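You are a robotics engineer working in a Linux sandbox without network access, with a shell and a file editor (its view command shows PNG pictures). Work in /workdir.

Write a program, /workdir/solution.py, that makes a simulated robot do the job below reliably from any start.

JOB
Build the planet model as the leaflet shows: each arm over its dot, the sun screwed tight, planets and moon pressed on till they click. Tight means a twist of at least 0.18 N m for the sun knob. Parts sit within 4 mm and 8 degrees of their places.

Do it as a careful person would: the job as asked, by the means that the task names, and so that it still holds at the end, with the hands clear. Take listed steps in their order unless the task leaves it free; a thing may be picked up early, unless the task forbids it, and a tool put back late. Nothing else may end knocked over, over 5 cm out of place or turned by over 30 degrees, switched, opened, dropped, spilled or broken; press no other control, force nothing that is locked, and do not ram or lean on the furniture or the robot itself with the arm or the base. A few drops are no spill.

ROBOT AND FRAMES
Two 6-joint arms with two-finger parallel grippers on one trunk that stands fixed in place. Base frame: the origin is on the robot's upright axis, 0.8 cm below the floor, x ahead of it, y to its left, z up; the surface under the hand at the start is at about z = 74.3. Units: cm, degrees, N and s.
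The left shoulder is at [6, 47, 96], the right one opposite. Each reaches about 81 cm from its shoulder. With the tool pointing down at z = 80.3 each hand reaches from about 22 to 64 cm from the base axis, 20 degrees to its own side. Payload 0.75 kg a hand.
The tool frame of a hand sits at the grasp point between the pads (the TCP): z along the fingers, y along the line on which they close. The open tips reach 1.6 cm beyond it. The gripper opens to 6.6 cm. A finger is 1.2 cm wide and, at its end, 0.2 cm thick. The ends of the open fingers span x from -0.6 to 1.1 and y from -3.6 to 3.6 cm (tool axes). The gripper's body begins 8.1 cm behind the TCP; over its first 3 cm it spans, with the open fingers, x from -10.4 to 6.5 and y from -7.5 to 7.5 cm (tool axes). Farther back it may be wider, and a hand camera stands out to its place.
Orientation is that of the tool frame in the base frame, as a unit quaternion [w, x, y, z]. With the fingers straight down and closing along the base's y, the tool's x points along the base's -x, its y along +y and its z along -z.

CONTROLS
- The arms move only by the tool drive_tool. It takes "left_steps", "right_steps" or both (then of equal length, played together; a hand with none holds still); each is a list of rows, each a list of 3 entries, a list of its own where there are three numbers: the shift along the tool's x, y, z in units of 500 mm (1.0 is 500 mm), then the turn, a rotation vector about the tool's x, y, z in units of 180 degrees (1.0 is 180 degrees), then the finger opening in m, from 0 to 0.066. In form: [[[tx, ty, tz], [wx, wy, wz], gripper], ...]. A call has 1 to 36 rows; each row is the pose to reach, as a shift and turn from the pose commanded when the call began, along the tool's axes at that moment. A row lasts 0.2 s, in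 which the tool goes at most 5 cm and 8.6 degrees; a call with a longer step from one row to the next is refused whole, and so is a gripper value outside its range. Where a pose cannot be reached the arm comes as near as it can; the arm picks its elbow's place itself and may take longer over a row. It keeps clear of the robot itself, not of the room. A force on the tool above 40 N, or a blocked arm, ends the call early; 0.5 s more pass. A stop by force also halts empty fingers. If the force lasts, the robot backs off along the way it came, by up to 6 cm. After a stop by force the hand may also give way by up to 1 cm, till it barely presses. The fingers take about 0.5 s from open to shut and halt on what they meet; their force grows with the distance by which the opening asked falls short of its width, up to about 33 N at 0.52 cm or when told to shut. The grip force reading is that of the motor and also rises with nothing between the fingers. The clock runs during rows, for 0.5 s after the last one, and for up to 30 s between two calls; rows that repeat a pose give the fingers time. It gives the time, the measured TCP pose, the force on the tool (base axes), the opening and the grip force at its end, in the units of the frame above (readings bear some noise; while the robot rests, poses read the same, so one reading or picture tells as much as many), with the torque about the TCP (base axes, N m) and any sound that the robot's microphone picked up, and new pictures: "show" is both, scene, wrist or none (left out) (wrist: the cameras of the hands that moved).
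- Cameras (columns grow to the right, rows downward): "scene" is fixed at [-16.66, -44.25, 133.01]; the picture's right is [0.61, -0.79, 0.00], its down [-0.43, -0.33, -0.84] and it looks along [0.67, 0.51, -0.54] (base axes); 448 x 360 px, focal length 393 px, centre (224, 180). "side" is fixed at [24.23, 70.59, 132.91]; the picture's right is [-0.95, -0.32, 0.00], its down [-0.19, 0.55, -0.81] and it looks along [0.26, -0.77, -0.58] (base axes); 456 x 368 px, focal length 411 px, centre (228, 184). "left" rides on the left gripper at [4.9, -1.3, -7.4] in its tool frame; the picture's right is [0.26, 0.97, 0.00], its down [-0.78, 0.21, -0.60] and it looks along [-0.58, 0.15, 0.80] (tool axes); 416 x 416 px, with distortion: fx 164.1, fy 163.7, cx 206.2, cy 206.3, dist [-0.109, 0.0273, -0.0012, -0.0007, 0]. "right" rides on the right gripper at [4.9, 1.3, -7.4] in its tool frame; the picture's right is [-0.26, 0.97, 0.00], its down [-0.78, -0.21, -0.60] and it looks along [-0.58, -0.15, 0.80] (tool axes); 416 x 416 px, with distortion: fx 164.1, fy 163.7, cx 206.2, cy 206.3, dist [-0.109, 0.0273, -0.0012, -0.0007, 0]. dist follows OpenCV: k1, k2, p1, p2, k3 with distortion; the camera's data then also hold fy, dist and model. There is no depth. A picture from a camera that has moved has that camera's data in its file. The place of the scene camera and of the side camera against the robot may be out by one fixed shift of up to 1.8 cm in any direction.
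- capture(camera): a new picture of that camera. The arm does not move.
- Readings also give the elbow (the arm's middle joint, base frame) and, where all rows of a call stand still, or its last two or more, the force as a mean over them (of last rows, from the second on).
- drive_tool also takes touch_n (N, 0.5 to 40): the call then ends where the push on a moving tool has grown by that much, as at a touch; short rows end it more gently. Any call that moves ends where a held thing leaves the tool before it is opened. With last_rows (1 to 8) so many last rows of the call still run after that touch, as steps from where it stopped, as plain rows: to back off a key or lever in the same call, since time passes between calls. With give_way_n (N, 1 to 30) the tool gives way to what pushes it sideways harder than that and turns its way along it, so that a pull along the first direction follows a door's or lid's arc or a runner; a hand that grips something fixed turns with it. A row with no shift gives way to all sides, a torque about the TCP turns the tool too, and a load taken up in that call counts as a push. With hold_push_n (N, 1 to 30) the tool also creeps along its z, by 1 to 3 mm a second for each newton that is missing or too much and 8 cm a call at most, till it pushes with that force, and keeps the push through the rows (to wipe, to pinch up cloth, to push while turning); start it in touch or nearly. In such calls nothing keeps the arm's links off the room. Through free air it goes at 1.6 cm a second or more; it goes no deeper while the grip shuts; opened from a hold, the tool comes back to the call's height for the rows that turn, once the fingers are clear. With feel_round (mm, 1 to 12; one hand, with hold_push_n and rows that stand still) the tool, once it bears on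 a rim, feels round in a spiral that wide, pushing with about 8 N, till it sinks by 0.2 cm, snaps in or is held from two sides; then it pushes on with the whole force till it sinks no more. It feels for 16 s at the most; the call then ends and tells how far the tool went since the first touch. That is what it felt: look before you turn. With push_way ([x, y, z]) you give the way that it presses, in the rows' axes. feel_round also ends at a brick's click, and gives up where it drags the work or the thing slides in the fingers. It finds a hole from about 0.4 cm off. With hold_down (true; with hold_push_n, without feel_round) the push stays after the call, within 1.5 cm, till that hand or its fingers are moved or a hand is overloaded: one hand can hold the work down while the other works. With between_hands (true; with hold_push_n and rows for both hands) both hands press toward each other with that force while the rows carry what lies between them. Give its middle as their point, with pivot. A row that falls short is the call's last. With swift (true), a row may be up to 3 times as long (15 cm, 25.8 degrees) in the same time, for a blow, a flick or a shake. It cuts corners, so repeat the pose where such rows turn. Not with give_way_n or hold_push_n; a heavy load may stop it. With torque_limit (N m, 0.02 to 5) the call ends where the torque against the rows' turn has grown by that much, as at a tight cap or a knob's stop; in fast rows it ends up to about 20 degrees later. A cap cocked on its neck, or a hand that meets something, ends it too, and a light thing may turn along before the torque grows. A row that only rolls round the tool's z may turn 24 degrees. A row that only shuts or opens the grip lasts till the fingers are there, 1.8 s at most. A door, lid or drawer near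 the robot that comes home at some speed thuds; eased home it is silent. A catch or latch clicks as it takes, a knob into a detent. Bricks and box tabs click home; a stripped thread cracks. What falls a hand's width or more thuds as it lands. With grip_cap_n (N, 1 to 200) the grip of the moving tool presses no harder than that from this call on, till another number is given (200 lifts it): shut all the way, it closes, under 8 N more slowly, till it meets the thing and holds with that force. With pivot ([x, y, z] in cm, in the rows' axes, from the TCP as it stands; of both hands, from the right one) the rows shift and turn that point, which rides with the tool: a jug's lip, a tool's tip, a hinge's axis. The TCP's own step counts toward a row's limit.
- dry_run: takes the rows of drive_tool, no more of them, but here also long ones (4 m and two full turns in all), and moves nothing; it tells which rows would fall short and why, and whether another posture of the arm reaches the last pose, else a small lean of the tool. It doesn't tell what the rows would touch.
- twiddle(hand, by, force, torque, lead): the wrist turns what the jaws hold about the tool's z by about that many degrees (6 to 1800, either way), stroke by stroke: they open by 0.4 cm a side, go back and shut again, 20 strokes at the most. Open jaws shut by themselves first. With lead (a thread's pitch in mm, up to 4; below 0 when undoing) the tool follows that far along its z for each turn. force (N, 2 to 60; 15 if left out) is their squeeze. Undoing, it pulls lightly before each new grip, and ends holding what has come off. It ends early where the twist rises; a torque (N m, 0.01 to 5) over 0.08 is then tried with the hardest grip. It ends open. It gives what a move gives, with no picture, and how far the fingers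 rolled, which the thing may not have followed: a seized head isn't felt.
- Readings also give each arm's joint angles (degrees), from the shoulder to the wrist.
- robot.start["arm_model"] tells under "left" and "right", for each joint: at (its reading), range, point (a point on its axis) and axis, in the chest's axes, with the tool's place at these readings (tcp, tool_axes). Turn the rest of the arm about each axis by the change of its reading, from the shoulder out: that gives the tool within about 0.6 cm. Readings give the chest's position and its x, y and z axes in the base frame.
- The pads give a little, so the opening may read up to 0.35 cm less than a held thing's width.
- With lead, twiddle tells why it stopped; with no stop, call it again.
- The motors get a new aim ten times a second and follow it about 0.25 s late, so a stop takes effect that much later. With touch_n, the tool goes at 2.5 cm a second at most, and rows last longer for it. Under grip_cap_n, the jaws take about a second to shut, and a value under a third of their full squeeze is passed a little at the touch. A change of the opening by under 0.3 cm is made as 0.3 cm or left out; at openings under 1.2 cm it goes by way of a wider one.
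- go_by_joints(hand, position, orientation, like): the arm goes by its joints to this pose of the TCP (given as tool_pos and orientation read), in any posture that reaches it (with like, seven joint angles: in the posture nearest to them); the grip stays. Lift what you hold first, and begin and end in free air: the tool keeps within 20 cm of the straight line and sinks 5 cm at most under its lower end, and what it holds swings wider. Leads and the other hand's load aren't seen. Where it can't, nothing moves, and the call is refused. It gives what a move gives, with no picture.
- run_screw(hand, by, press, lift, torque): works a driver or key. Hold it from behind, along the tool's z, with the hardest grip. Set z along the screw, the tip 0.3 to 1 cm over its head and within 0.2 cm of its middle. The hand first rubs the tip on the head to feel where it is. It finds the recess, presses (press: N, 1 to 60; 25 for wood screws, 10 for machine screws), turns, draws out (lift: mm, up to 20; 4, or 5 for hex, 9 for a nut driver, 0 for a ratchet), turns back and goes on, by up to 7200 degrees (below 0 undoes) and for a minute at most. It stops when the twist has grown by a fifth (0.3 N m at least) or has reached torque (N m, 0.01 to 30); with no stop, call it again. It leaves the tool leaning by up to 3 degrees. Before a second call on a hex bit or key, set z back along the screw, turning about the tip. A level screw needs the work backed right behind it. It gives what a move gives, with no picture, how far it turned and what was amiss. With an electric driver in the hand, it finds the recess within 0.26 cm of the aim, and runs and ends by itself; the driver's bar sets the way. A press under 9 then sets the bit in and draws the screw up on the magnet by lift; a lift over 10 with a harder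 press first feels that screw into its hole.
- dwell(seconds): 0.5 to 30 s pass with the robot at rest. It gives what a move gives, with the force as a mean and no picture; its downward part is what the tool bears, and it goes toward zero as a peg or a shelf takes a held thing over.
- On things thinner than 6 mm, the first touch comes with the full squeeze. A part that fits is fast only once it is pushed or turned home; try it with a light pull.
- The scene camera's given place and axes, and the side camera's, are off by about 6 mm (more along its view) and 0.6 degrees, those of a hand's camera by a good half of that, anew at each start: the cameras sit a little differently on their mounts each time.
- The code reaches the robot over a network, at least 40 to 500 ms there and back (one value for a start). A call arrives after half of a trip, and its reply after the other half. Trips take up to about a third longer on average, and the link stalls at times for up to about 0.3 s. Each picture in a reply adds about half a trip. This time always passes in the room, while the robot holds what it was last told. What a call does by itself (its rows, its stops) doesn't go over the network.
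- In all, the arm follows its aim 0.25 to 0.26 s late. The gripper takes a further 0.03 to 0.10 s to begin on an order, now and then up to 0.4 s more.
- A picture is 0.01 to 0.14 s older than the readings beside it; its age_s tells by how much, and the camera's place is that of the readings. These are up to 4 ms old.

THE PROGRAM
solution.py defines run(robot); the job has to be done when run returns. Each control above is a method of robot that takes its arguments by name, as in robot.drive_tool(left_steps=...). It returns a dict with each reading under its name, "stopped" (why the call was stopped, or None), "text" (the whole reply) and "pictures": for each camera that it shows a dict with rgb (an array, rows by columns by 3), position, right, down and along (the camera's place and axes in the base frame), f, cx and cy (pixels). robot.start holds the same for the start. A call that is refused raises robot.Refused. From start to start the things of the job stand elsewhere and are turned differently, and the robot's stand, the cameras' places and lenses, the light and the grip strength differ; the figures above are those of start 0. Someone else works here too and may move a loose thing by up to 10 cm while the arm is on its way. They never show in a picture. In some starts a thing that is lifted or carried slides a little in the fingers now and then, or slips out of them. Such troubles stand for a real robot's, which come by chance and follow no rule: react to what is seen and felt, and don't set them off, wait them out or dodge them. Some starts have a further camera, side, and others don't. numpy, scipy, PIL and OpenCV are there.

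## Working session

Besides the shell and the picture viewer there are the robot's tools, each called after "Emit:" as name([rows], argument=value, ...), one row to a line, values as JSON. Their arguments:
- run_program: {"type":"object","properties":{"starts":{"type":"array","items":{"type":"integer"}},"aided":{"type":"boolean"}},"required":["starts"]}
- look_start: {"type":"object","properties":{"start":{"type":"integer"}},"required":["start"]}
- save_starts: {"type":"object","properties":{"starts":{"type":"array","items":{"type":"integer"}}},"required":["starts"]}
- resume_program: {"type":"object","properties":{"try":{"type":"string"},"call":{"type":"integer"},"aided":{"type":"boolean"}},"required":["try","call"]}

Start 0 reads:
clock: 0.0
left_tool_pos: [35.0, 3.83, 98.92]
left_orientation: [-0.008, 0.003, 1.0, 0.011]
left_wrist_force: [0.8, -1.1, 0.5]
left_torque: [-0.02, -0.03, 0.03]
left_width: 6.6
left_grasp_force: 0.1
left_joint angles: [56.1, 36.5, 0.0, 49.1, 0.0, 96.0, 55.7]
left_elbow: [18.6, 28.21, 116.61]
right_tool_pos: [47.39, -34.68, 99.06]
right_orientation: [-0.011, -0.002, 1.0, -0.004]
right_wrist_force: [0.1, 0.5, 0.3]
right_torque: [-0.05, -0.04, 0.0]
right_width: 6.6
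right_grasp_force: 0.1
right_joint angles: [16.6, 15.9, 0.0, 82.1, -0.1, 83.4, 16.3]
right_elbow: [19.38, -42.99, 123.19]
chest position: [-0.02, 0.0, 96.01]
chest axes: [[1.0, 0.0, 0.0], [0.0, 1.0, 0.0], [0.0, 0.0, 1.0]]
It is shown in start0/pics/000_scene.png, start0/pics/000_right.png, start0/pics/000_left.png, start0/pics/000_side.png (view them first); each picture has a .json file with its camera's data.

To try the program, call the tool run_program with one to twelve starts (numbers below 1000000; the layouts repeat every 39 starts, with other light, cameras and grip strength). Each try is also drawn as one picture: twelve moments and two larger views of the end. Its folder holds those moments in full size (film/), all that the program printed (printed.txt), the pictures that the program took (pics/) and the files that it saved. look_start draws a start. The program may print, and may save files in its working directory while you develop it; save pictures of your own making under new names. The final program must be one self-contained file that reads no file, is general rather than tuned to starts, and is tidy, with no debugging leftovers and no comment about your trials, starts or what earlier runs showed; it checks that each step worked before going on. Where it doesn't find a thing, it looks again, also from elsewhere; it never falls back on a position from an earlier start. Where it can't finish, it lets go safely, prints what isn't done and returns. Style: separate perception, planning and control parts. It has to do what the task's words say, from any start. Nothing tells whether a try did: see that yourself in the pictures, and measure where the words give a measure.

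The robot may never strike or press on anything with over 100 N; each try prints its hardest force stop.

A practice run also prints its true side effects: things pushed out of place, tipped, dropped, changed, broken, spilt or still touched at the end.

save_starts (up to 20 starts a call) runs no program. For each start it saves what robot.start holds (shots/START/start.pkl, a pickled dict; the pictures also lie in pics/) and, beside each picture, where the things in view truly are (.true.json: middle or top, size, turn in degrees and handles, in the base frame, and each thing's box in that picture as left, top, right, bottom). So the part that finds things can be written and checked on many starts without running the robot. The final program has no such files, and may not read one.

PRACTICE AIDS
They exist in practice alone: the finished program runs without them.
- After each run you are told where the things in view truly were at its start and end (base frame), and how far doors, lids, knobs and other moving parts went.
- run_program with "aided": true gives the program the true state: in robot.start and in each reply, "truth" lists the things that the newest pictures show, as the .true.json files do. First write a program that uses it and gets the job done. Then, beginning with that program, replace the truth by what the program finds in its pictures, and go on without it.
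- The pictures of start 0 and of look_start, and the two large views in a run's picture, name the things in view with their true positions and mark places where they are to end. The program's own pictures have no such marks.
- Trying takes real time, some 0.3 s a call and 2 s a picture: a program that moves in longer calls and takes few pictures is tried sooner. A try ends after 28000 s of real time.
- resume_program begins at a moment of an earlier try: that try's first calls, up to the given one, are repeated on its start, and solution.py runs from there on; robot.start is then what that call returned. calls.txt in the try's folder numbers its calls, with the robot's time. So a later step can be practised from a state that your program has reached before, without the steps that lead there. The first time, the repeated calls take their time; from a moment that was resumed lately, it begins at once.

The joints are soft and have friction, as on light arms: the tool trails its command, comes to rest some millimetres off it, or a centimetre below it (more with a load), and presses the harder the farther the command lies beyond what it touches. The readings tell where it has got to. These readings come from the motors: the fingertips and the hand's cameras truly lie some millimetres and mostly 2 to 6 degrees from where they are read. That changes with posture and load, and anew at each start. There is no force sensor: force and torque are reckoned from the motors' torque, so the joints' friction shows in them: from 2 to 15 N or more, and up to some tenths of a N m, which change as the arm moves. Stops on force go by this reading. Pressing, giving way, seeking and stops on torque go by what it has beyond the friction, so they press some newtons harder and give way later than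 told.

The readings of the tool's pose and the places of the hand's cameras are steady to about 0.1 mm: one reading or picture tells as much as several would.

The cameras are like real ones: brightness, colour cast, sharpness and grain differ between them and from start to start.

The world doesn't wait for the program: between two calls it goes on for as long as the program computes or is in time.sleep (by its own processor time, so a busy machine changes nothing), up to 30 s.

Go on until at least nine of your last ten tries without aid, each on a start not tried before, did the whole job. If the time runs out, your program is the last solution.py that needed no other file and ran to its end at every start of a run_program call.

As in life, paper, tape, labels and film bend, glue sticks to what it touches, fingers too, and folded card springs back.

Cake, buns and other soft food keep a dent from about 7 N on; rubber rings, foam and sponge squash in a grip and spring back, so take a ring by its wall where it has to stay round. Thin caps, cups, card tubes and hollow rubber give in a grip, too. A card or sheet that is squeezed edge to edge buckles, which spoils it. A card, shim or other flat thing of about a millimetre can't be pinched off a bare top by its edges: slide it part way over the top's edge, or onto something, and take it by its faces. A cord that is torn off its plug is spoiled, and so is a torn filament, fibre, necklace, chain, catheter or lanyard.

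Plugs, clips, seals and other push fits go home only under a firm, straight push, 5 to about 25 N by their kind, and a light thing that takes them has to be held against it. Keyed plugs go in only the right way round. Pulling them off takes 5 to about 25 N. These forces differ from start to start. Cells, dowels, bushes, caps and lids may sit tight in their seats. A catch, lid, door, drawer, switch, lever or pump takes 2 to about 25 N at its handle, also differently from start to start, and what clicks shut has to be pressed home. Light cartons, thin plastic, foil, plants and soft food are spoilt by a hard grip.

```bash
cd /workdir; ls -laR . | head -60; for f in start0/pics/*.json; do echo $f; cat $f; echo; done; nproc; free -g; python3 -c "import cv2, scipy, numpy; print(cv2.__version__, scipy.__version__, numpy.__version__)"
```

```text
.:
total 16
drwxr-xr-x  4 agent agent 4096 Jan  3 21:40 .
drwxr-xr-x 22 root  root  4096 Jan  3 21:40 ..
drwxr-xr-x  2 agent agent 4096 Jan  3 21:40 pics
drwxr-xr-x  3 agent agent 4096 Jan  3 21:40 start0

./pics:
total 8
drwxr-xr-x 2 agent agent 4096 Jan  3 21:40 .
drwxr-xr-x 4 agent agent 4096 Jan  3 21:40 ..

./start0:
total 12
drwxr-xr-x 3 agent agent 4096 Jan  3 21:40 .
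drwxr-xr-x 4 agent agent 4096 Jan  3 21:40 ..
drwxr-xr-x 2 agent agent 4096 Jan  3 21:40 pics

./start0/pics:
total 1116
drwxr-xr-x 2 agent agent   4096 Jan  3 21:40 .
drwxr-xr-x 3 agent agent   4096 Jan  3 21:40 ..
-rw-r--r-- 1 agent agent    271 Jan  1  1970 000_left.json
-rw-r--r-- 1 agent agent 282036 Jan  1  1970 000_left.png
-rw-r--r-- 1 agent agent    277 Jan  1  1970 000_right.json
-rw-r--r-- 1 agent agent 249207 Jan  1  1970 000_right.png
-rw-r--r-- 1 agent agent    198 Jan  1  1970 000_scene.json
-rw-r--r-- 1 agent agent 281213 Jan  1  1970 000_scene.png
-rw-r--r-- 1 agent agent    195 Jan  1  1970 000_side.json
-rw-r--r-- 1 agent agent 300448 Jan  1  1970 000_side.png
start0/pics/000_left.json
{"position": [30.28, 2.44, 106.43], "right": [-0.2496, 0.968, 0.025], "down": [0.786, 0.1875, 0.5891], "along": [0.5655, 0.1667, -0.8076], "f": 164.1, "cx": 206.2, "cy": 206.3, "fy": 163.7, "dist": [-0.109, 0.0273, -0.0012, -0.0007, 0], "model": "radial", "age_s": 0.028}
start0/pics/000_right.json
{"position": [42.7, -33.37, 106.59], "right": [0.2524, 0.9676, -0.0135], "down": [0.7896, -0.1979, 0.5808], "along": [0.5593, -0.1572, -0.8139], "f": 164.1, "cx": 206.2, "cy": 206.3, "fy": 163.7, "dist": [-0.109, 0.0273, -0.0012, -0.0007, 0], "model": "radial", "age_s": 0.047}
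start0/pics/000_scene.json
{"position": [-16.66, -44.25, 133.01], "right": [0.6073, -0.7945, 0.0], "down": [-0.4312, -0.3296, -0.8399], "along": [0.6673, 0.5101, -0.5427], "f": 393.4, "cx": 224.0, "cy": 180.0, "age_s": 0.059}
start0/pics/000_side.json
{"position": [24.23, 70.59, 132.91], "right": [-0.9458, -0.3248, 0.0], "down": [-0.1891, 0.5508, -0.8129], "along": [0.264, -0.7688, -0.5824], "f": 410.6, "cx": 228.0, "cy": 184.0, "age_s": 0.08}
2
               total        used        free      shared  buff/cache   available
Mem:               3           0           3           0           0           3
Swap:              0           0           0
4.12.0 1.16.1 2.3.5
```

View /workdir/start0/pics/000_scene.png

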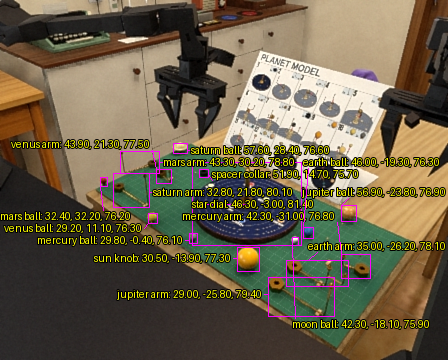

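View /workdir/start0/pics/000_right.png

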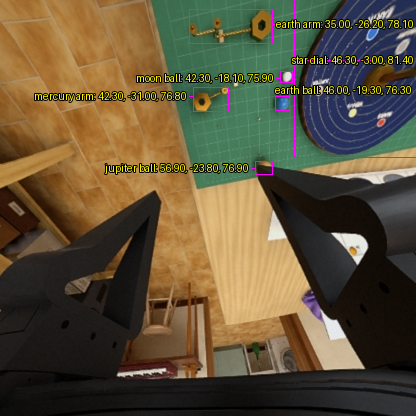

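View /workdir/start0/pics/000_left.png

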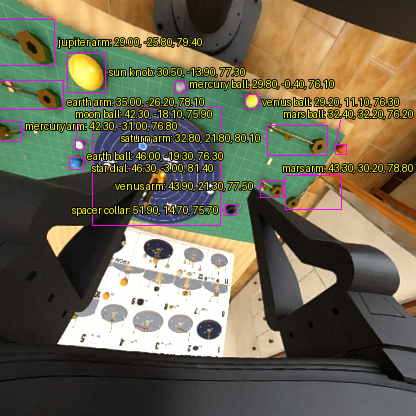

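View /workdir/start0/pics/000_side.png

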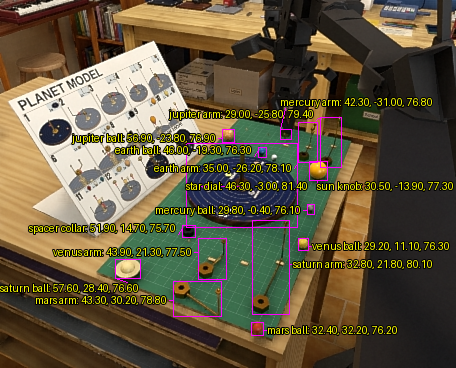

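Emit:
save_starts(starts=[0,1,2,3,4,5,6,7,8,9,10,11,12,13,14,15,16,17,18,19])

```text
shots/0: start.pkl, pics/000_scene.true.json, pics/000_right.true.json, pics/000_left.true.json, pics/000_side.true.json
shots/1: start.pkl, pics/000_scene.true.json, pics/000_right.true.json, pics/000_left.true.json, pics/000_side.true.json
shots/2: start.pkl, pics/000_scene.true.json, pics/000_right.true.json, pics/000_left.true.json, pics/000_side.true.json
shots/3: start.pkl, pics/000_scene.true.json, pics/000_right.true.json, pics/000_left.true.json, pics/000_side.true.json
shots/4: start.pkl, pics/000_scene.true.json, pics/000_right.true.json, pics/000_left.true.json, pics/000_side.true.json
shots/5: start.pkl, pics/000_scene.true.json, pics/000_right.true.json, pics/000_left.true.json, pics/000_side.true.json
shots/6: start.pkl, pics/000_scene.true.json, pics/000_right.true.json, pics/000_left.true.json, pics/000_side.true.json
shots/7: start.pkl, pics/000_scene.true.json, pics/000_right.true.json, pics/000_left.true.json, pics/000_side.true.json
shots/8: start.pkl, pics/000_scene.true.json, pics/000_right.true.json, pics/000_left.true.json, pics/000_side.true.json
shots/9: start.pkl, pics/000_scene.true.json, pics/000_right.true.json, pics/000_left.true.json, pics/000_side.true.json
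shots/10: start.pkl, pics/000_scene.true.json, pics/000_right.true.json, pics/000_left.true.json, pics/000_side.true.json
shots/11: start.pkl, pics/000_scene.true.json, pics/000_right.true.json, pics/000_left.true.json, pics/000_side.true.json
shots/12: start.pkl, pics/000_scene.true.json, pics/000_right.true.json, pics/000_left.true.json, pics/000_side.true.json
shots/13: start.pkl, pics/000_scene.true.json, pics/000_right.true.json, pics/000_left.true.json, pics/000_side.true.json
shots/14: start.pkl, pics/000_scene.true.json, pics/000_right.true.json, pics/000_left.true.json, pics/000_side.true.json
shots/15: start.pkl, pics/000_scene.true.json, pics/000_right.true.json, pics/000_left.true.json, pics/000_side.true.json
shots/16: start.pkl, pics/000_scene.true.json, pics/000_right.true.json, pics/000_left.true.json, pics/000_side.true.json
shots/17: start.pkl, pics/000_scene.true.json, pics/000_right.true.json, pics/000_left.true.json, pics/000_side.true.json
shots/18: start.pkl, pics/000_scene.true.json, pics/000_right.true.json, pics/000_left.true.json, pics/000_side.true.json
shots/19: start.pkl, pics/000_scene.true.json, pics/000_right.true.json, pics/000_left.true.json, pics/000_side.true.json
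```

```bash
cd /workdir; ls -R shots/0; cat shots/0/pics/000_scene.true.json; echo; python3 -c "
import pickle
s=pickle.load(open('shots/0/start.pkl','rb'))
for k,v in s.items():
    if k=='pictures':
        for c,p in v.items(): print(c,{a:(b if a!='rgb' else b.shape) for a,b in p.items()})
    else: print(k,':',v)
"
```

```text
shots/0:
pics
start.pkl

shots/0/pics:
000_left.json
000_left.png
000_left.true.json
000_right.json
000_right.png
000_right.true.json
000_scene.json
000_scene.png
000_scene.true.json
000_side.json
000_side.png
000_side.true.json
{"time_s": 0.0, "things": [{"name": "star dial", "centre": [46.3, -3.0, 81.4], "size": [25.6, 25.6, 12.7], "yaw": -95.0, "tilt": 0, "foot_top_z": [75.1, 87.8], "box": [192, 162, 301, 245]}, {"name": "saturn arm", "centre": [32.8, 21.8, 80.1], "size": [13.4, 3.0, 10.0], "yaw": -95.0, "tilt": 1, "foot_top_z": [75.0, 85.1], "box": [113, 173, 149, 207]}, {"name": "jupiter arm", "centre": [29.0, -25.8, 79.4], "size": [11.8, 3.0, 8.7], "yaw": -95.0, "tilt": 1, "foot_top_z": [75.0, 83.8], "box": [268, 277, 334, 316]}, {"name": "mars arm", "centre": [43.3, 30.2, 78.8], "size": [10.2, 3.0, 7.4], "yaw": 160.0, "tilt": 0, "foot_top_z": [75.1, 82.5], "box": [120, 151, 159, 173]}, {"name": "earth arm", "centre": [35.0, -26.2, 78.1], "size": [11.6, 3.0, 6.1], "yaw": -95.0, "tilt": 1, "foot_top_z": [74.9, 81.2], "box": [286, 260, 348, 286]}, {"name": "venus arm", "centre": [43.9, 21.3, 77.5], "size": [7.0, 3.0, 4.8], "yaw": -110.0, "tilt": 0, "foot_top_z": [75.1, 79.9], "box": [156, 169, 171, 183]}, {"name": "mercury arm", "centre": [42.3, -31.0, 76.8], "size": [5.5, 3.0, 3.4], "yaw": 100.0, "tilt": 0, "foot_top_z": [75.1, 78.6], "box": [341, 254, 370, 278]}, {"name": "spacer collar", "centre": [51.9, 14.7, 75.7], "size": [2.4, 2.4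, 1.2], "yaw": 177.0, "tilt": 0, "foot_top_z": [75.1, 76.3], "box": [199, 169, 208, 177]}, {"name": "saturn ball", "centre": [57.6, 28.4, 76.6], "size": [4.4, 4.4, 2.9], "yaw": -136.0, "tilt": 0, "foot_top_z": [75.1, 78.0], "box": [173, 143, 187, 153]}, {"name": "jupiter ball", "centre": [56.9, -23.8, 76.9], "size": [3.2, 3.2, 3.5], "yaw": -107.0, "tilt": 0, "foot_top_z": [75.1, 78.6], "box": [341, 205, 356, 221]}, {"name": "mars ball", "centre": [32.4, 32.2, 76.2], "size": [1.8, 1.8, 2.1], "yaw": -6.0, "tilt": 0, "foot_top_z": [75.1, 77.2], "box": [100, 177, 107, 186]}, {"name": "earth ball", "centre": [46.0, -19.3, 76.3], "size": [2.0, 2.0, 2.4], "yaw": -1.0, "tilt": 0, "foot_top_z": [75.1, 77.5], "box": [303, 227, 313, 238]}, {"name": "moon ball", "centre": [42.3, -18.1, 75.9], "size": [1.4, 1.4, 1.6], "yaw": 75.0, "tilt": 0, "foot_top_z": [75.1, 76.8], "box": [292, 237, 298, 245]}, {"name": "venus ball", "centre": [29.2, 11.1, 76.3], "size": [1.9, 1.9, 2.3], "yaw": -83.0, "tilt": 0, "foot_top_z": [75.1, 77.4], "box": [148, 213, 157, 223]}, {"name": "mercury ball", "centre": [29.8, -0.4, 76.1], "size": [1.6, 1.6, 1.9], "yaw": -175.0, "tilt": 0, "foot_top_z": [75.1, 77.0], "box": [189, 233, 197, 243]}, {"name": "sun knob", "centre": [30.5, -13.9, 77.3], "size": [4.2, 4.2, 4.3], "yaw": -95.0, "tilt": 0, "foot_top_z": [75.1, 79.4], "box": [237, 247, 259, 271]}]}
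stopped : None
text : clock: 0.0
left_tool_pos: [35.0, 3.83, 98.92]
left_orientation: [-0.008, 0.003, 1.0, 0.011]
left_wrist_force: [0.8, -1.1, 0.5]
left_torque: [-0.02, -0.03, 0.03]
left_width: 6.6
left_grasp_force: 0.1
left_joint angles: [56.1, 36.5, 0.0, 49.1, 0.0, 96.0, 55.7]
left_elbow: [18.6, 28.21, 116.61]
right_tool_pos: [47.39, -34.68, 99.06]
right_orientation: [-0.011, -0.002, 1.0, -0.004]
right_wrist_force: [0.1, 0.5, 0.3]
right_torque: [-0.05, -0.04, 0.0]
right_width: 6.6
right_grasp_force: 0.1
right_joint angles: [16.6, 15.9, 0.0, 82.1, -0.1, 83.4, 16.3]
right_elbow: [19.38, -42.99, 123.19]
chest position: [-0.02, 0.0, 96.01]
chest axes: [[1.0, 0.0, 0.0], [0.0, 1.0, 0.0], [0.0, 0.0, 1.0]]
clock : 0.0
left_tool_pos : [35.0, 3.83, 98.92]
left_orientation : [-0.008, 0.003, 1.0, 0.011]
left_wrist_force : [0.8, -1.1, 0.5]
left_torque : [-0.02, -0.03, 0.03]
left_width : 6.6
left_grasp_force : 0.1
left_joint angles : [56.1, 36.5, 0.0, 49.1, 0.0, 96.0, 55.7]
left_elbow : [18.6, 28.21, 116.61]
right_tool_pos : [47.39, -34.68, 99.06]
right_orientation : [-0.011, -0.002, 1.0, -0.004]
right_wrist_force : [0.1, 0.5, 0.3]
right_torque : [-0.05, -0.04, 0.0]
right_width : 6.6
right_grasp_force : 0.1
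right_joint angles : [16.6, 15.9, 0.0, 82.1, -0.1, 83.4, 16.3]
right_elbow : [19.38, -42.99, 123.19]
chest position : [-0.02, 0.0, 96.01]
chest axes : [[1.0, 0.0, 0.0], [0.0, 1.0, 0.0], [0.0, 0.0, 1.0]]
scene {'position': array([-16.66, -44.25, 133.01]), 'right': array([ 0.6073, -0.7945,  0.    ]), 'down': array([-0.4312, -0.3296, -0.8399]), 'along': array([ 0.6673,  0.5101, -0.5427]), 'f': 393.4, 'cx': 224.0, 'cy': 180.0, 'age_s': 0.059, 'rgb': (360, 448, 3)}
right {'position': array([ 42.7 , -33.37, 106.59]), 'right': array([ 0.2524,  0.9676, -0.0135]), 'down': array([ 0.7896, -0.1979,  0.5808]), 'along': array([ 0.5593, -0.1572, -0.8139]), 'f': 164.1, 'cx': 206.2, 'cy': 206.3, 'fy': 163.7, 'dist': array([-0.109 ,  0.0273, -0.0012, -0.0007,  0.    ]), 'model': 'radial', 'age_s': 0.047, 'rgb': (416, 416, 3)}
left {'position': array([ 30.28,   2.44, 106.43]), 'right': array([-0.2496,  0.968 ,  0.025 ]), 'down': array([0.786 , 0.1875, 0.5891]), 'along': array([ 0.5655,  0.1667, -0.8076]), 'f': 164.1, 'cx': 206.2, 'cy': 206.3, 'fy': 163.7, 'dist': array([-0.109 ,  0.0273, -0.0012, -0.0007,  0.    ]), 'model': 'radial', 'age_s': 0.028, 'rgb': (416, 416, 3)}
side {'position': array([ 24.23,  70.59, 132.91]), 'right': array([-0.9458, -0.3248,  0.    ]), 'down': array([-0.1891,  0.5508, -0.8129]), 'along': array([ 0.264 , -0.7688, -0.5824]), 'f': 410.6, 'cx': 228.0, 'cy': 184.0, 'age_s': 0.08, 'rgb': (368, 456, 3)}
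arm_model : {'left': {'at': [56.11, 36.49, 0.0, 49.09, 0.04, 95.96, 55.73], 'range': [[-175.0, 175.0], [-104.0, 70.0], [0.0, 0.0], [2.0, 178.0], [-175.0, 175.0], [-105.0, 126.0], [-175.0, 175.0]], 'point': [[6.0, 47.0, -4.8], [6.0, 47.0, 0.0], [6.0, 47.0, 0.0], [18.62, 28.22, 20.58], [29.74, 11.66, 22.12], [35.3, 3.39, 22.89], [35.14, 3.62, 12.42]], 'axis': [[0.0, 0.0, -1.0], [0.8301, 0.5577, 0.0], [0.0, 0.0, 0.0], [0.8301, 0.5577, 0.0], [-0.556, 0.8276, -0.0771], [0.8301, 0.5576, -0.0007], [0.0156, -0.0219, 0.9996]], 'slides': [False, False, False, False, False, False, False], 'tcp': [35.0, 3.83, 2.92], 'tool_axes': [[-0.9999, 0.0057, 0.0149], [0.006, 0.9997, 0.0218], [-0.0148, 0.0219, -0.9997]]}, 'right': {'at': [16.62, 15.91, 0.0, 82.12, -0.08, 83.35, 16.35], 'range': [[-175.0, 175.0], [-104.0, 70.0], [0.0, 0.0], [2.0, 178.0], [-175.0, 175.0], [-105.0, 126.0], [-175.0, 175.0]], 'point': [[6.0, -47.0, -4.81], [6.0, -47.0, 0.0], [6.0, -47.0, 0.0], [19.37, -43.01, 27.22], [38.35, -37.35, 24.42], [47.83, -34.51, 23.02], [47.59, -34.6, 12.55]], 'axis': [[0.0, 0.0, 1.0], [-0.286, 0.9582, 0.0], [0.0, 0.0, 0.0], [-0.286, 0.9582, 0.0], [0.9488, 0.2832, -0.1398], [-0.2862, 0.9582, -0.0013], [-0.0228, -0.0082, -0.9997]], 'slides': [False, False, False, False, False, False, False], 'tcp': [47.39, -34.68, 3.06], 'tool_axes': [[-0.9997, -0.004, 0.0221], [-0.0042, 1.0, -0.0081], [-0.022, -0.0082, -0.9997]]}}
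```

Emit:
save_starts(starts=[20,21,22,23,24,25,26,27,28,29,30,31,32,33,34,35,36,37,38])

```text
shots/20: start.pkl, pics/000_scene.true.json, pics/000_right.true.json, pics/000_left.true.json, pics/000_side.true.json
shots/21: start.pkl, pics/000_scene.true.json, pics/000_right.true.json, pics/000_left.true.json, pics/000_side.true.json
shots/22: start.pkl, pics/000_scene.true.json, pics/000_right.true.json, pics/000_left.true.json, pics/000_side.true.json
shots/23: start.pkl, pics/000_scene.true.json, pics/000_right.true.json, pics/000_left.true.json, pics/000_side.true.json
shots/24: start.pkl, pics/000_scene.true.json, pics/000_right.true.json, pics/000_left.true.json, pics/000_side.true.json
shots/25: start.pkl, pics/000_scene.true.json, pics/000_right.true.json, pics/000_left.true.json, pics/000_side.true.json
shots/26: start.pkl, pics/000_scene.true.json, pics/000_right.true.json, pics/000_left.true.json, pics/000_side.true.json
shots/27: start.pkl, pics/000_scene.true.json, pics/000_right.true.json, pics/000_left.true.json, pics/000_side.true.json
shots/28: start.pkl, pics/000_scene.true.json, pics/000_right.true.json, pics/000_left.true.json, pics/000_side.true.json
shots/29: start.pkl, pics/000_scene.true.json, pics/000_right.true.json, pics/000_left.true.json, pics/000_side.true.json
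shots/30: start.pkl, pics/000_scene.true.json, pics/000_right.true.json, pics/000_left.true.json, pics/000_side.true.json
shots/31: start.pkl, pics/000_scene.true.json, pics/000_right.true.json, pics/000_left.true.json, pics/000_side.true.json
shots/32: start.pkl, pics/000_scene.true.json, pics/000_right.true.json, pics/000_left.true.json, pics/000_side.true.json
shots/33: start.pkl, pics/000_scene.true.json, pics/000_right.true.json, pics/000_left.true.json, pics/000_side.true.json
shots/34: start.pkl, pics/000_scene.true.json, pics/000_right.true.json, pics/000_left.true.json, pics/000_side.true.json
shots/35: start.pkl, pics/000_scene.true.json, pics/000_right.true.json, pics/000_left.true.json, pics/000_side.true.json
shots/36: start.pkl, pics/000_scene.true.json, pics/000_right.true.json, pics/000_left.true.json, pics/000_side.true.json
shots/37: start.pkl, pics/000_scene.true.json, pics/000_right.true.json, pics/000_left.true.json, pics/000_side.true.json
shots/38: start.pkl, pics/000_scene.true.json, pics/000_right.true.json, pics/000_left.true.json, pics/000_side.true.json
```

```bash
cd /workdir; mkdir -p tmp; cat > tools.py <<'EOF'
import pickle, json, numpy as np, cv2
def load(n): return pickle.load(open(f'/workdir/shots/{n}/start.pkl','rb'))
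def truth(n):
    d={}
    import glob
    for f in glob.glob(f'/workdir/shots/{n}/pics/*.true.json'):
        for t in json.load(open(f))['things']: d[t['name']]=t
    return d
def save(name,rgb,s=1,interp=cv2.INTER_CUBIC):
    if s!=1: rgb=cv2.resize(rgb,None,fx=s,fy=s,interpolation=interp)
    cv2.imwrite(f'/workdir/tmp/{name}.png',rgb[...,::-1] if rgb.ndim==3 else rgb)
EOF
python3 -c "
from tools import *
s=load(0)
save('a',s['pictures']['scene']['rgb'],3)
save('b',s['pictures']['side']['rgb'],3)
save('c',s['pictures']['left']['rgb'],3)
for n in range(39):
    s=load(n);t=truth(n)
    print(n,list(s['pictures']),s['left_tool_pos'],s['right_tool_pos'],s['chest position'],len(t),t['star dial']['centre'],t['star dial']['size'],t['star dial']['yaw'],s['pictures']['scene']['position'],s['pictures']['scene']['f'])
"
```

```text
0 ['scene', 'right', 'left', 'side'] [35.0, 3.83, 98.92] [47.39, -34.68, 99.06] [-0.02, 0.0, 96.01] 16 [46.3, -3.0, 81.4] [25.6, 25.6, 12.7] -95.0 [-16.66 -44.25 133.01] 393.4
1 ['scene', 'right', 'left', 'side'] [37.58, 18.08, 97.02] [33.79, -9.87, 102.14] [-0.01, -0.0, 95.99] 16 [54.4, 8.8, 79.9] [25.6, 25.6, 12.7] -91.0 [115.04 -19.62 140.21] 434.5
2 ['scene', 'right', 'left', 'side'] [35.14, 2.54, 96.2] [36.04, -35.5, 105.97] [0.01, 0.01, 96.0] 16 [51.5, -4.8, 81.5] [25.6, 25.6, 12.7] -87.0 [ 82.57 -54.51 157.24] 423.3
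3 ['scene', 'right', 'left', 'side'] [33.05, 12.45, 100.41] [31.68, -15.7, 107.42] [0.01, -0.0, 96.0] 16 [54.3, 0.3, 80.4] [25.6, 25.6, 12.7] -84.0 [ 35.08 -66.69 143.83] 421.0
4 ['scene', 'right', 'left', 'side'] [32.22, 14.57, 104.83] [30.69, -17.51, 105.51] [0.0, 0.01, 96.0] 16 [47.8, 3.9, 81.5] [25.6, 25.6, 12.7] -95.0 [ 20.87 -65.27 135.18] 486.8
5 ['scene', 'right', 'left', 'side'] [27.94, 7.53, 107.75] [30.72, -17.6, 106.81] [-0.02, 0.0, 96.0] 16 [48.1, 3.7, 79.9] [25.6, 25.6, 12.7] -89.0 [ 37.86  68.08 144.05] 402.8
6 ['scene', 'right', 'left', 'side'] [35.14, 2.73, 99.55] [45.0, -39.09, 104.83] [-0.0, 0.0, 95.99] 16 [50.0, -4.9, 80.2] [25.6, 25.6, 12.7] -90.0 [ 15.72  98.3  152.97] 494.5
7 ['scene', 'right', 'left', 'side'] [34.2, 8.49, 99.27] [38.58, -22.78, 100.38] [-0.01, 0.01, 96.0] 16 [48.5, 4.9, 81.4] [25.6, 25.6, 12.7] -88.0 [ 97.52  36.32 141.99] 430.5
8 ['scene', 'right', 'left', 'side'] [34.98, 4.83, 101.34] [38.99, -30.22, 104.62] [-0.01, 0.01, 96.01] 16 [46.9, -7.2, 80.4] [25.6, 25.6, 12.7] -86.0 [ 91.44  20.65 150.09] 374.9
9 ['scene', 'right', 'left', 'side'] [32.48, 13.85, 99.29] [32.2, -14.41, 105.63] [-0.01, 0.0, 96.0] 16 [47.2, 5.2, 80.3] [25.6, 25.6, 12.7] -91.0 [ 11.53  16.49 170.73] 358.2
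10 ['scene', 'right', 'left', 'side'] [33.89, 9.78, 97.82] [43.48, -27.87, 98.63] [0.01, 0.01, 96.01] 16 [51.4, 5.3, 80.3] [25.6, 25.6, 12.7] 2.0 [105.83  11.31 150.87] 417.6
11 ['scene', 'right', 'left', 'side'] [27.55, 8.87, 105.52] [34.79, -23.1, 102.35] [-0.0, -0.0, 96.02] 16 [50.0, 6.2, 79.9] [25.6, 25.6, 12.7] -95.0 [ 28.17  89.03 175.38] 494.5
12 ['scene', 'right', 'left', 'side'] [28.2, 6.38, 105.36] [41.79, -27.59, 103.96] [0.01, 0.0, 96.0] 16 [48.0, 3.8, 80.0] [25.6, 25.6, 12.7] -85.0 [101.95 -10.06 150.65] 439.5
13 ['scene', 'right', 'left', 'side'] [35.11, 2.52, 99.02] [35.91, -30.98, 103.11] [0.01, -0.0, 95.97] 16 [47.9, -1.6, 79.9] [25.6, 25.6, 12.7] -96.0 [ 29.46  91.11 170.39] 494.5
14 ['scene', 'right', 'left', 'side'] [34.52, 6.96, 95.96] [39.1, -27.81, 103.78] [0.01, -0.0, 96.0] 16 [48.2, -0.1, 81.2] [25.6, 25.6, 12.7] -91.0 [ 19.    71.79 134.45] 446.6
15 ['scene', 'right', 'left', 'side'] [33.82, 10.08, 104.14] [34.88, -22.95, 103.84] [0.01, 0.0, 96.0] 16 [54.5, -0.1, 81.0] [25.6, 25.6, 12.7] 101.0 [116.79  -8.46 147.29] 463.5
16 ['scene', 'right', 'left', 'side'] [34.92, 4.69, 95.85] [37.54, -25.95, 99.81] [-0.01, -0.01, 96.0] 16 [51.2, 0.6, 81.1] [25.6, 25.6, 12.7] -87.0 [105.4  -23.37 148.22] 417.3
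17 ['scene', 'right', 'left', 'side'] [36.34, 20.53, 101.28] [33.94, -9.32, 96.88] [0.01, -0.0, 95.99] 16 [47.4, 9.7, 79.8] [25.6, 25.6, 12.7] -85.0 [ 86.77  44.87 156.09] 364.9
18 ['scene', 'right', 'left', 'side'] [33.67, 10.73, 103.3] [32.47, -13.84, 99.71] [-0.0, -0.0, 96.01] 16 [50.0, 6.6, 80.4] [25.6, 25.6, 12.7] -88.0 [ 88.42 -33.55 149.53] 396.2
19 ['scene', 'right', 'left', 'side'] [32.62, 13.77, 103.78] [32.91, -12.73, 100.54] [-0.0, -0.01, 95.98] 16 [45.9, 7.4, 79.8] [25.6, 25.6, 12.7] -87.0 [ 84.   -15.51 160.07] 395.8
20 ['scene', 'right', 'left', 'side'] [34.47, 7.53, 97.54] [31.1, -16.82, 104.9] [0.0, -0.01, 96.0] 16 [50.6, 0.7, 80.8] [25.6, 25.6, 12.7] -89.0 [ 90.61  48.27 147.68] 386.0
21 ['scene', 'right', 'left', 'side'] [34.44, 7.73, 98.82] [39.84, -39.19, 105.47] [0.01, 0.0, 96.0] 16 [53.8, -6.3, 81.0] [25.6, 25.6, 12.7] -95.0 [ 38.59 -62.02 151.4 ] 428.0
22 ['scene', 'right', 'left', 'side'] [32.85, 13.16, 101.38] [35.82, -21.42, 104.54] [0.02, -0.0, 96.0] 16 [47.7, 5.0, 80.4] [25.6, 25.6, 12.7] -95.0 [ 98.96 -16.44 147.39] 443.7
23 ['scene', 'right', 'left', 'side'] [28.71, 2.96, 104.59] [43.69, -39.1, 100.66] [0.0, 0.01, 96.0] 16 [46.1, -5.1, 81.0] [25.6, 25.6, 12.7] -94.0 [  3.84 -44.49 157.32] 420.7
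24 ['scene', 'right', 'left', 'side'] [34.06, 9.29, 99.22] [26.75, -11.0, 106.4] [0.0, -0.01, 96.03] 16 [48.6, 3.6, 79.9] [25.6, 25.6, 12.7] -174.0 [ 28.4  -62.36 144.41] 471.4
25 ['scene', 'right', 'left', 'side'] [26.37, 12.11, 108.99] [30.73, -17.47, 107.82] [0.02, 0.0, 96.0] 16 [52.0, 6.7, 81.1] [25.6, 25.6, 12.7] -88.0 [ 33.19  61.49 154.92] 377.4
26 ['scene', 'right', 'left', 'side'] [33.65, 10.8, 99.68] [34.43, -23.64, 104.25] [0.0, 0.0, 95.99] 16 [49.7, 2.0, 81.3] [25.6, 25.6, 12.7] -95.0 [ 80.92  44.17 157.39] 363.6
27 ['scene', 'right', 'left', 'side'] [34.21, 8.58, 99.63] [43.85, -26.75, 98.06] [0.0, -0.01, 96.0] 16 [51.1, 3.3, 79.7] [25.6, 25.6, 12.7] -91.0 [ 13.    70.05 132.98] 476.6
28 ['scene', 'right', 'left', 'side'] [32.89, 12.89, 101.24] [31.7, -15.47, 101.82] [-0.0, 0.0, 95.99] 16 [55.5, -1.3, 80.9] [25.6, 25.6, 12.7] -92.0 [ 41.83  60.6  147.27] 354.2
29 ['scene', 'right', 'left', 'side'] [34.21, 8.91, 103.81] [42.95, -28.03, 101.1] [-0.02, -0.02, 96.0] 16 [46.7, 0.5, 81.3] [25.6, 25.6, 12.7] -88.0 [ 32.36  75.48 132.66] 402.9
30 ['scene', 'right', 'left', 'side'] [27.66, 8.44, 107.82] [26.36, -11.89, 107.97] [0.02, 0.01, 96.0] 16 [46.4, 4.1, 80.6] [25.6, 25.6, 12.7] -88.0 [ 17.99  54.96 151.69] 398.8
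31 ['scene', 'right', 'left', 'side'] [33.61, 10.89, 103.13] [41.69, -23.14, 100.12] [0.01, -0.01, 96.02] 16 [50.6, 1.9, 81.0] [25.6, 25.6, 12.7] 179.0 [ 94.66  31.49 150.25] 401.7
32 ['scene', 'right', 'left', 'side'] [32.3, 14.39, 100.69] [36.37, -20.46, 98.73] [-0.01, 0.0, 96.0] 16 [54.3, 4.9, 80.9] [25.6, 25.6, 12.7] -96.0 [ 27.29  70.3  141.99] 419.4
33 ['scene', 'right', 'left', 'side'] [28.54, 4.47, 105.66] [44.48, -31.84, 102.22] [0.02, 0.01, 96.02] 16 [46.2, -5.7, 80.6] [25.6, 25.6, 12.7] -94.0 [ 28.6   57.69 144.18] 415.6
34 ['scene', 'right', 'left', 'side'] [27.08, 10.32, 106.26] [34.4, -23.79, 108.4] [0.0, 0.0, 96.01] 16 [48.5, -0.4, 80.7] [25.6, 25.6, 12.7] -91.0 [ 16.41 -69.85 134.75] 494.5
35 ['scene', 'right', 'left', 'side'] [26.99, 10.62, 106.89] [39.22, -20.79, 101.61] [-0.0, -0.0, 95.99] 16 [51.0, 3.4, 79.8] [25.6, 25.6, 12.7] -93.0 [ 19.01  77.55 135.45] 429.7
36 ['scene', 'right', 'left', 'side'] [26.53, 11.72, 107.75] [33.16, -11.96, 101.12] [0.03, -0.01, 96.0] 16 [49.0, 9.9, 81.2] [25.6, 25.6, 12.7] -88.0 [  1.23 106.25 149.57] 494.5
37 ['scene', 'right', 'left', 'side'] [26.37, 12.04, 107.93] [31.24, -16.53, 107.01] [0.0, 0.0, 95.98] 16 [50.3, 4.0, 81.3] [25.6, 25.6, 12.7] -85.0 [100.04  25.62 149.53] 421.4
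38 ['scene', 'right', 'left', 'side'] [34.81, 5.52, 96.14] [39.66, -31.04, 104.86] [0.01, -0.0, 96.02] 16 [46.6, -7.4, 81.4] [25.6, 25.6, 12.7] -89.0 [ 16.64 -77.46 135.03] 461.0
```

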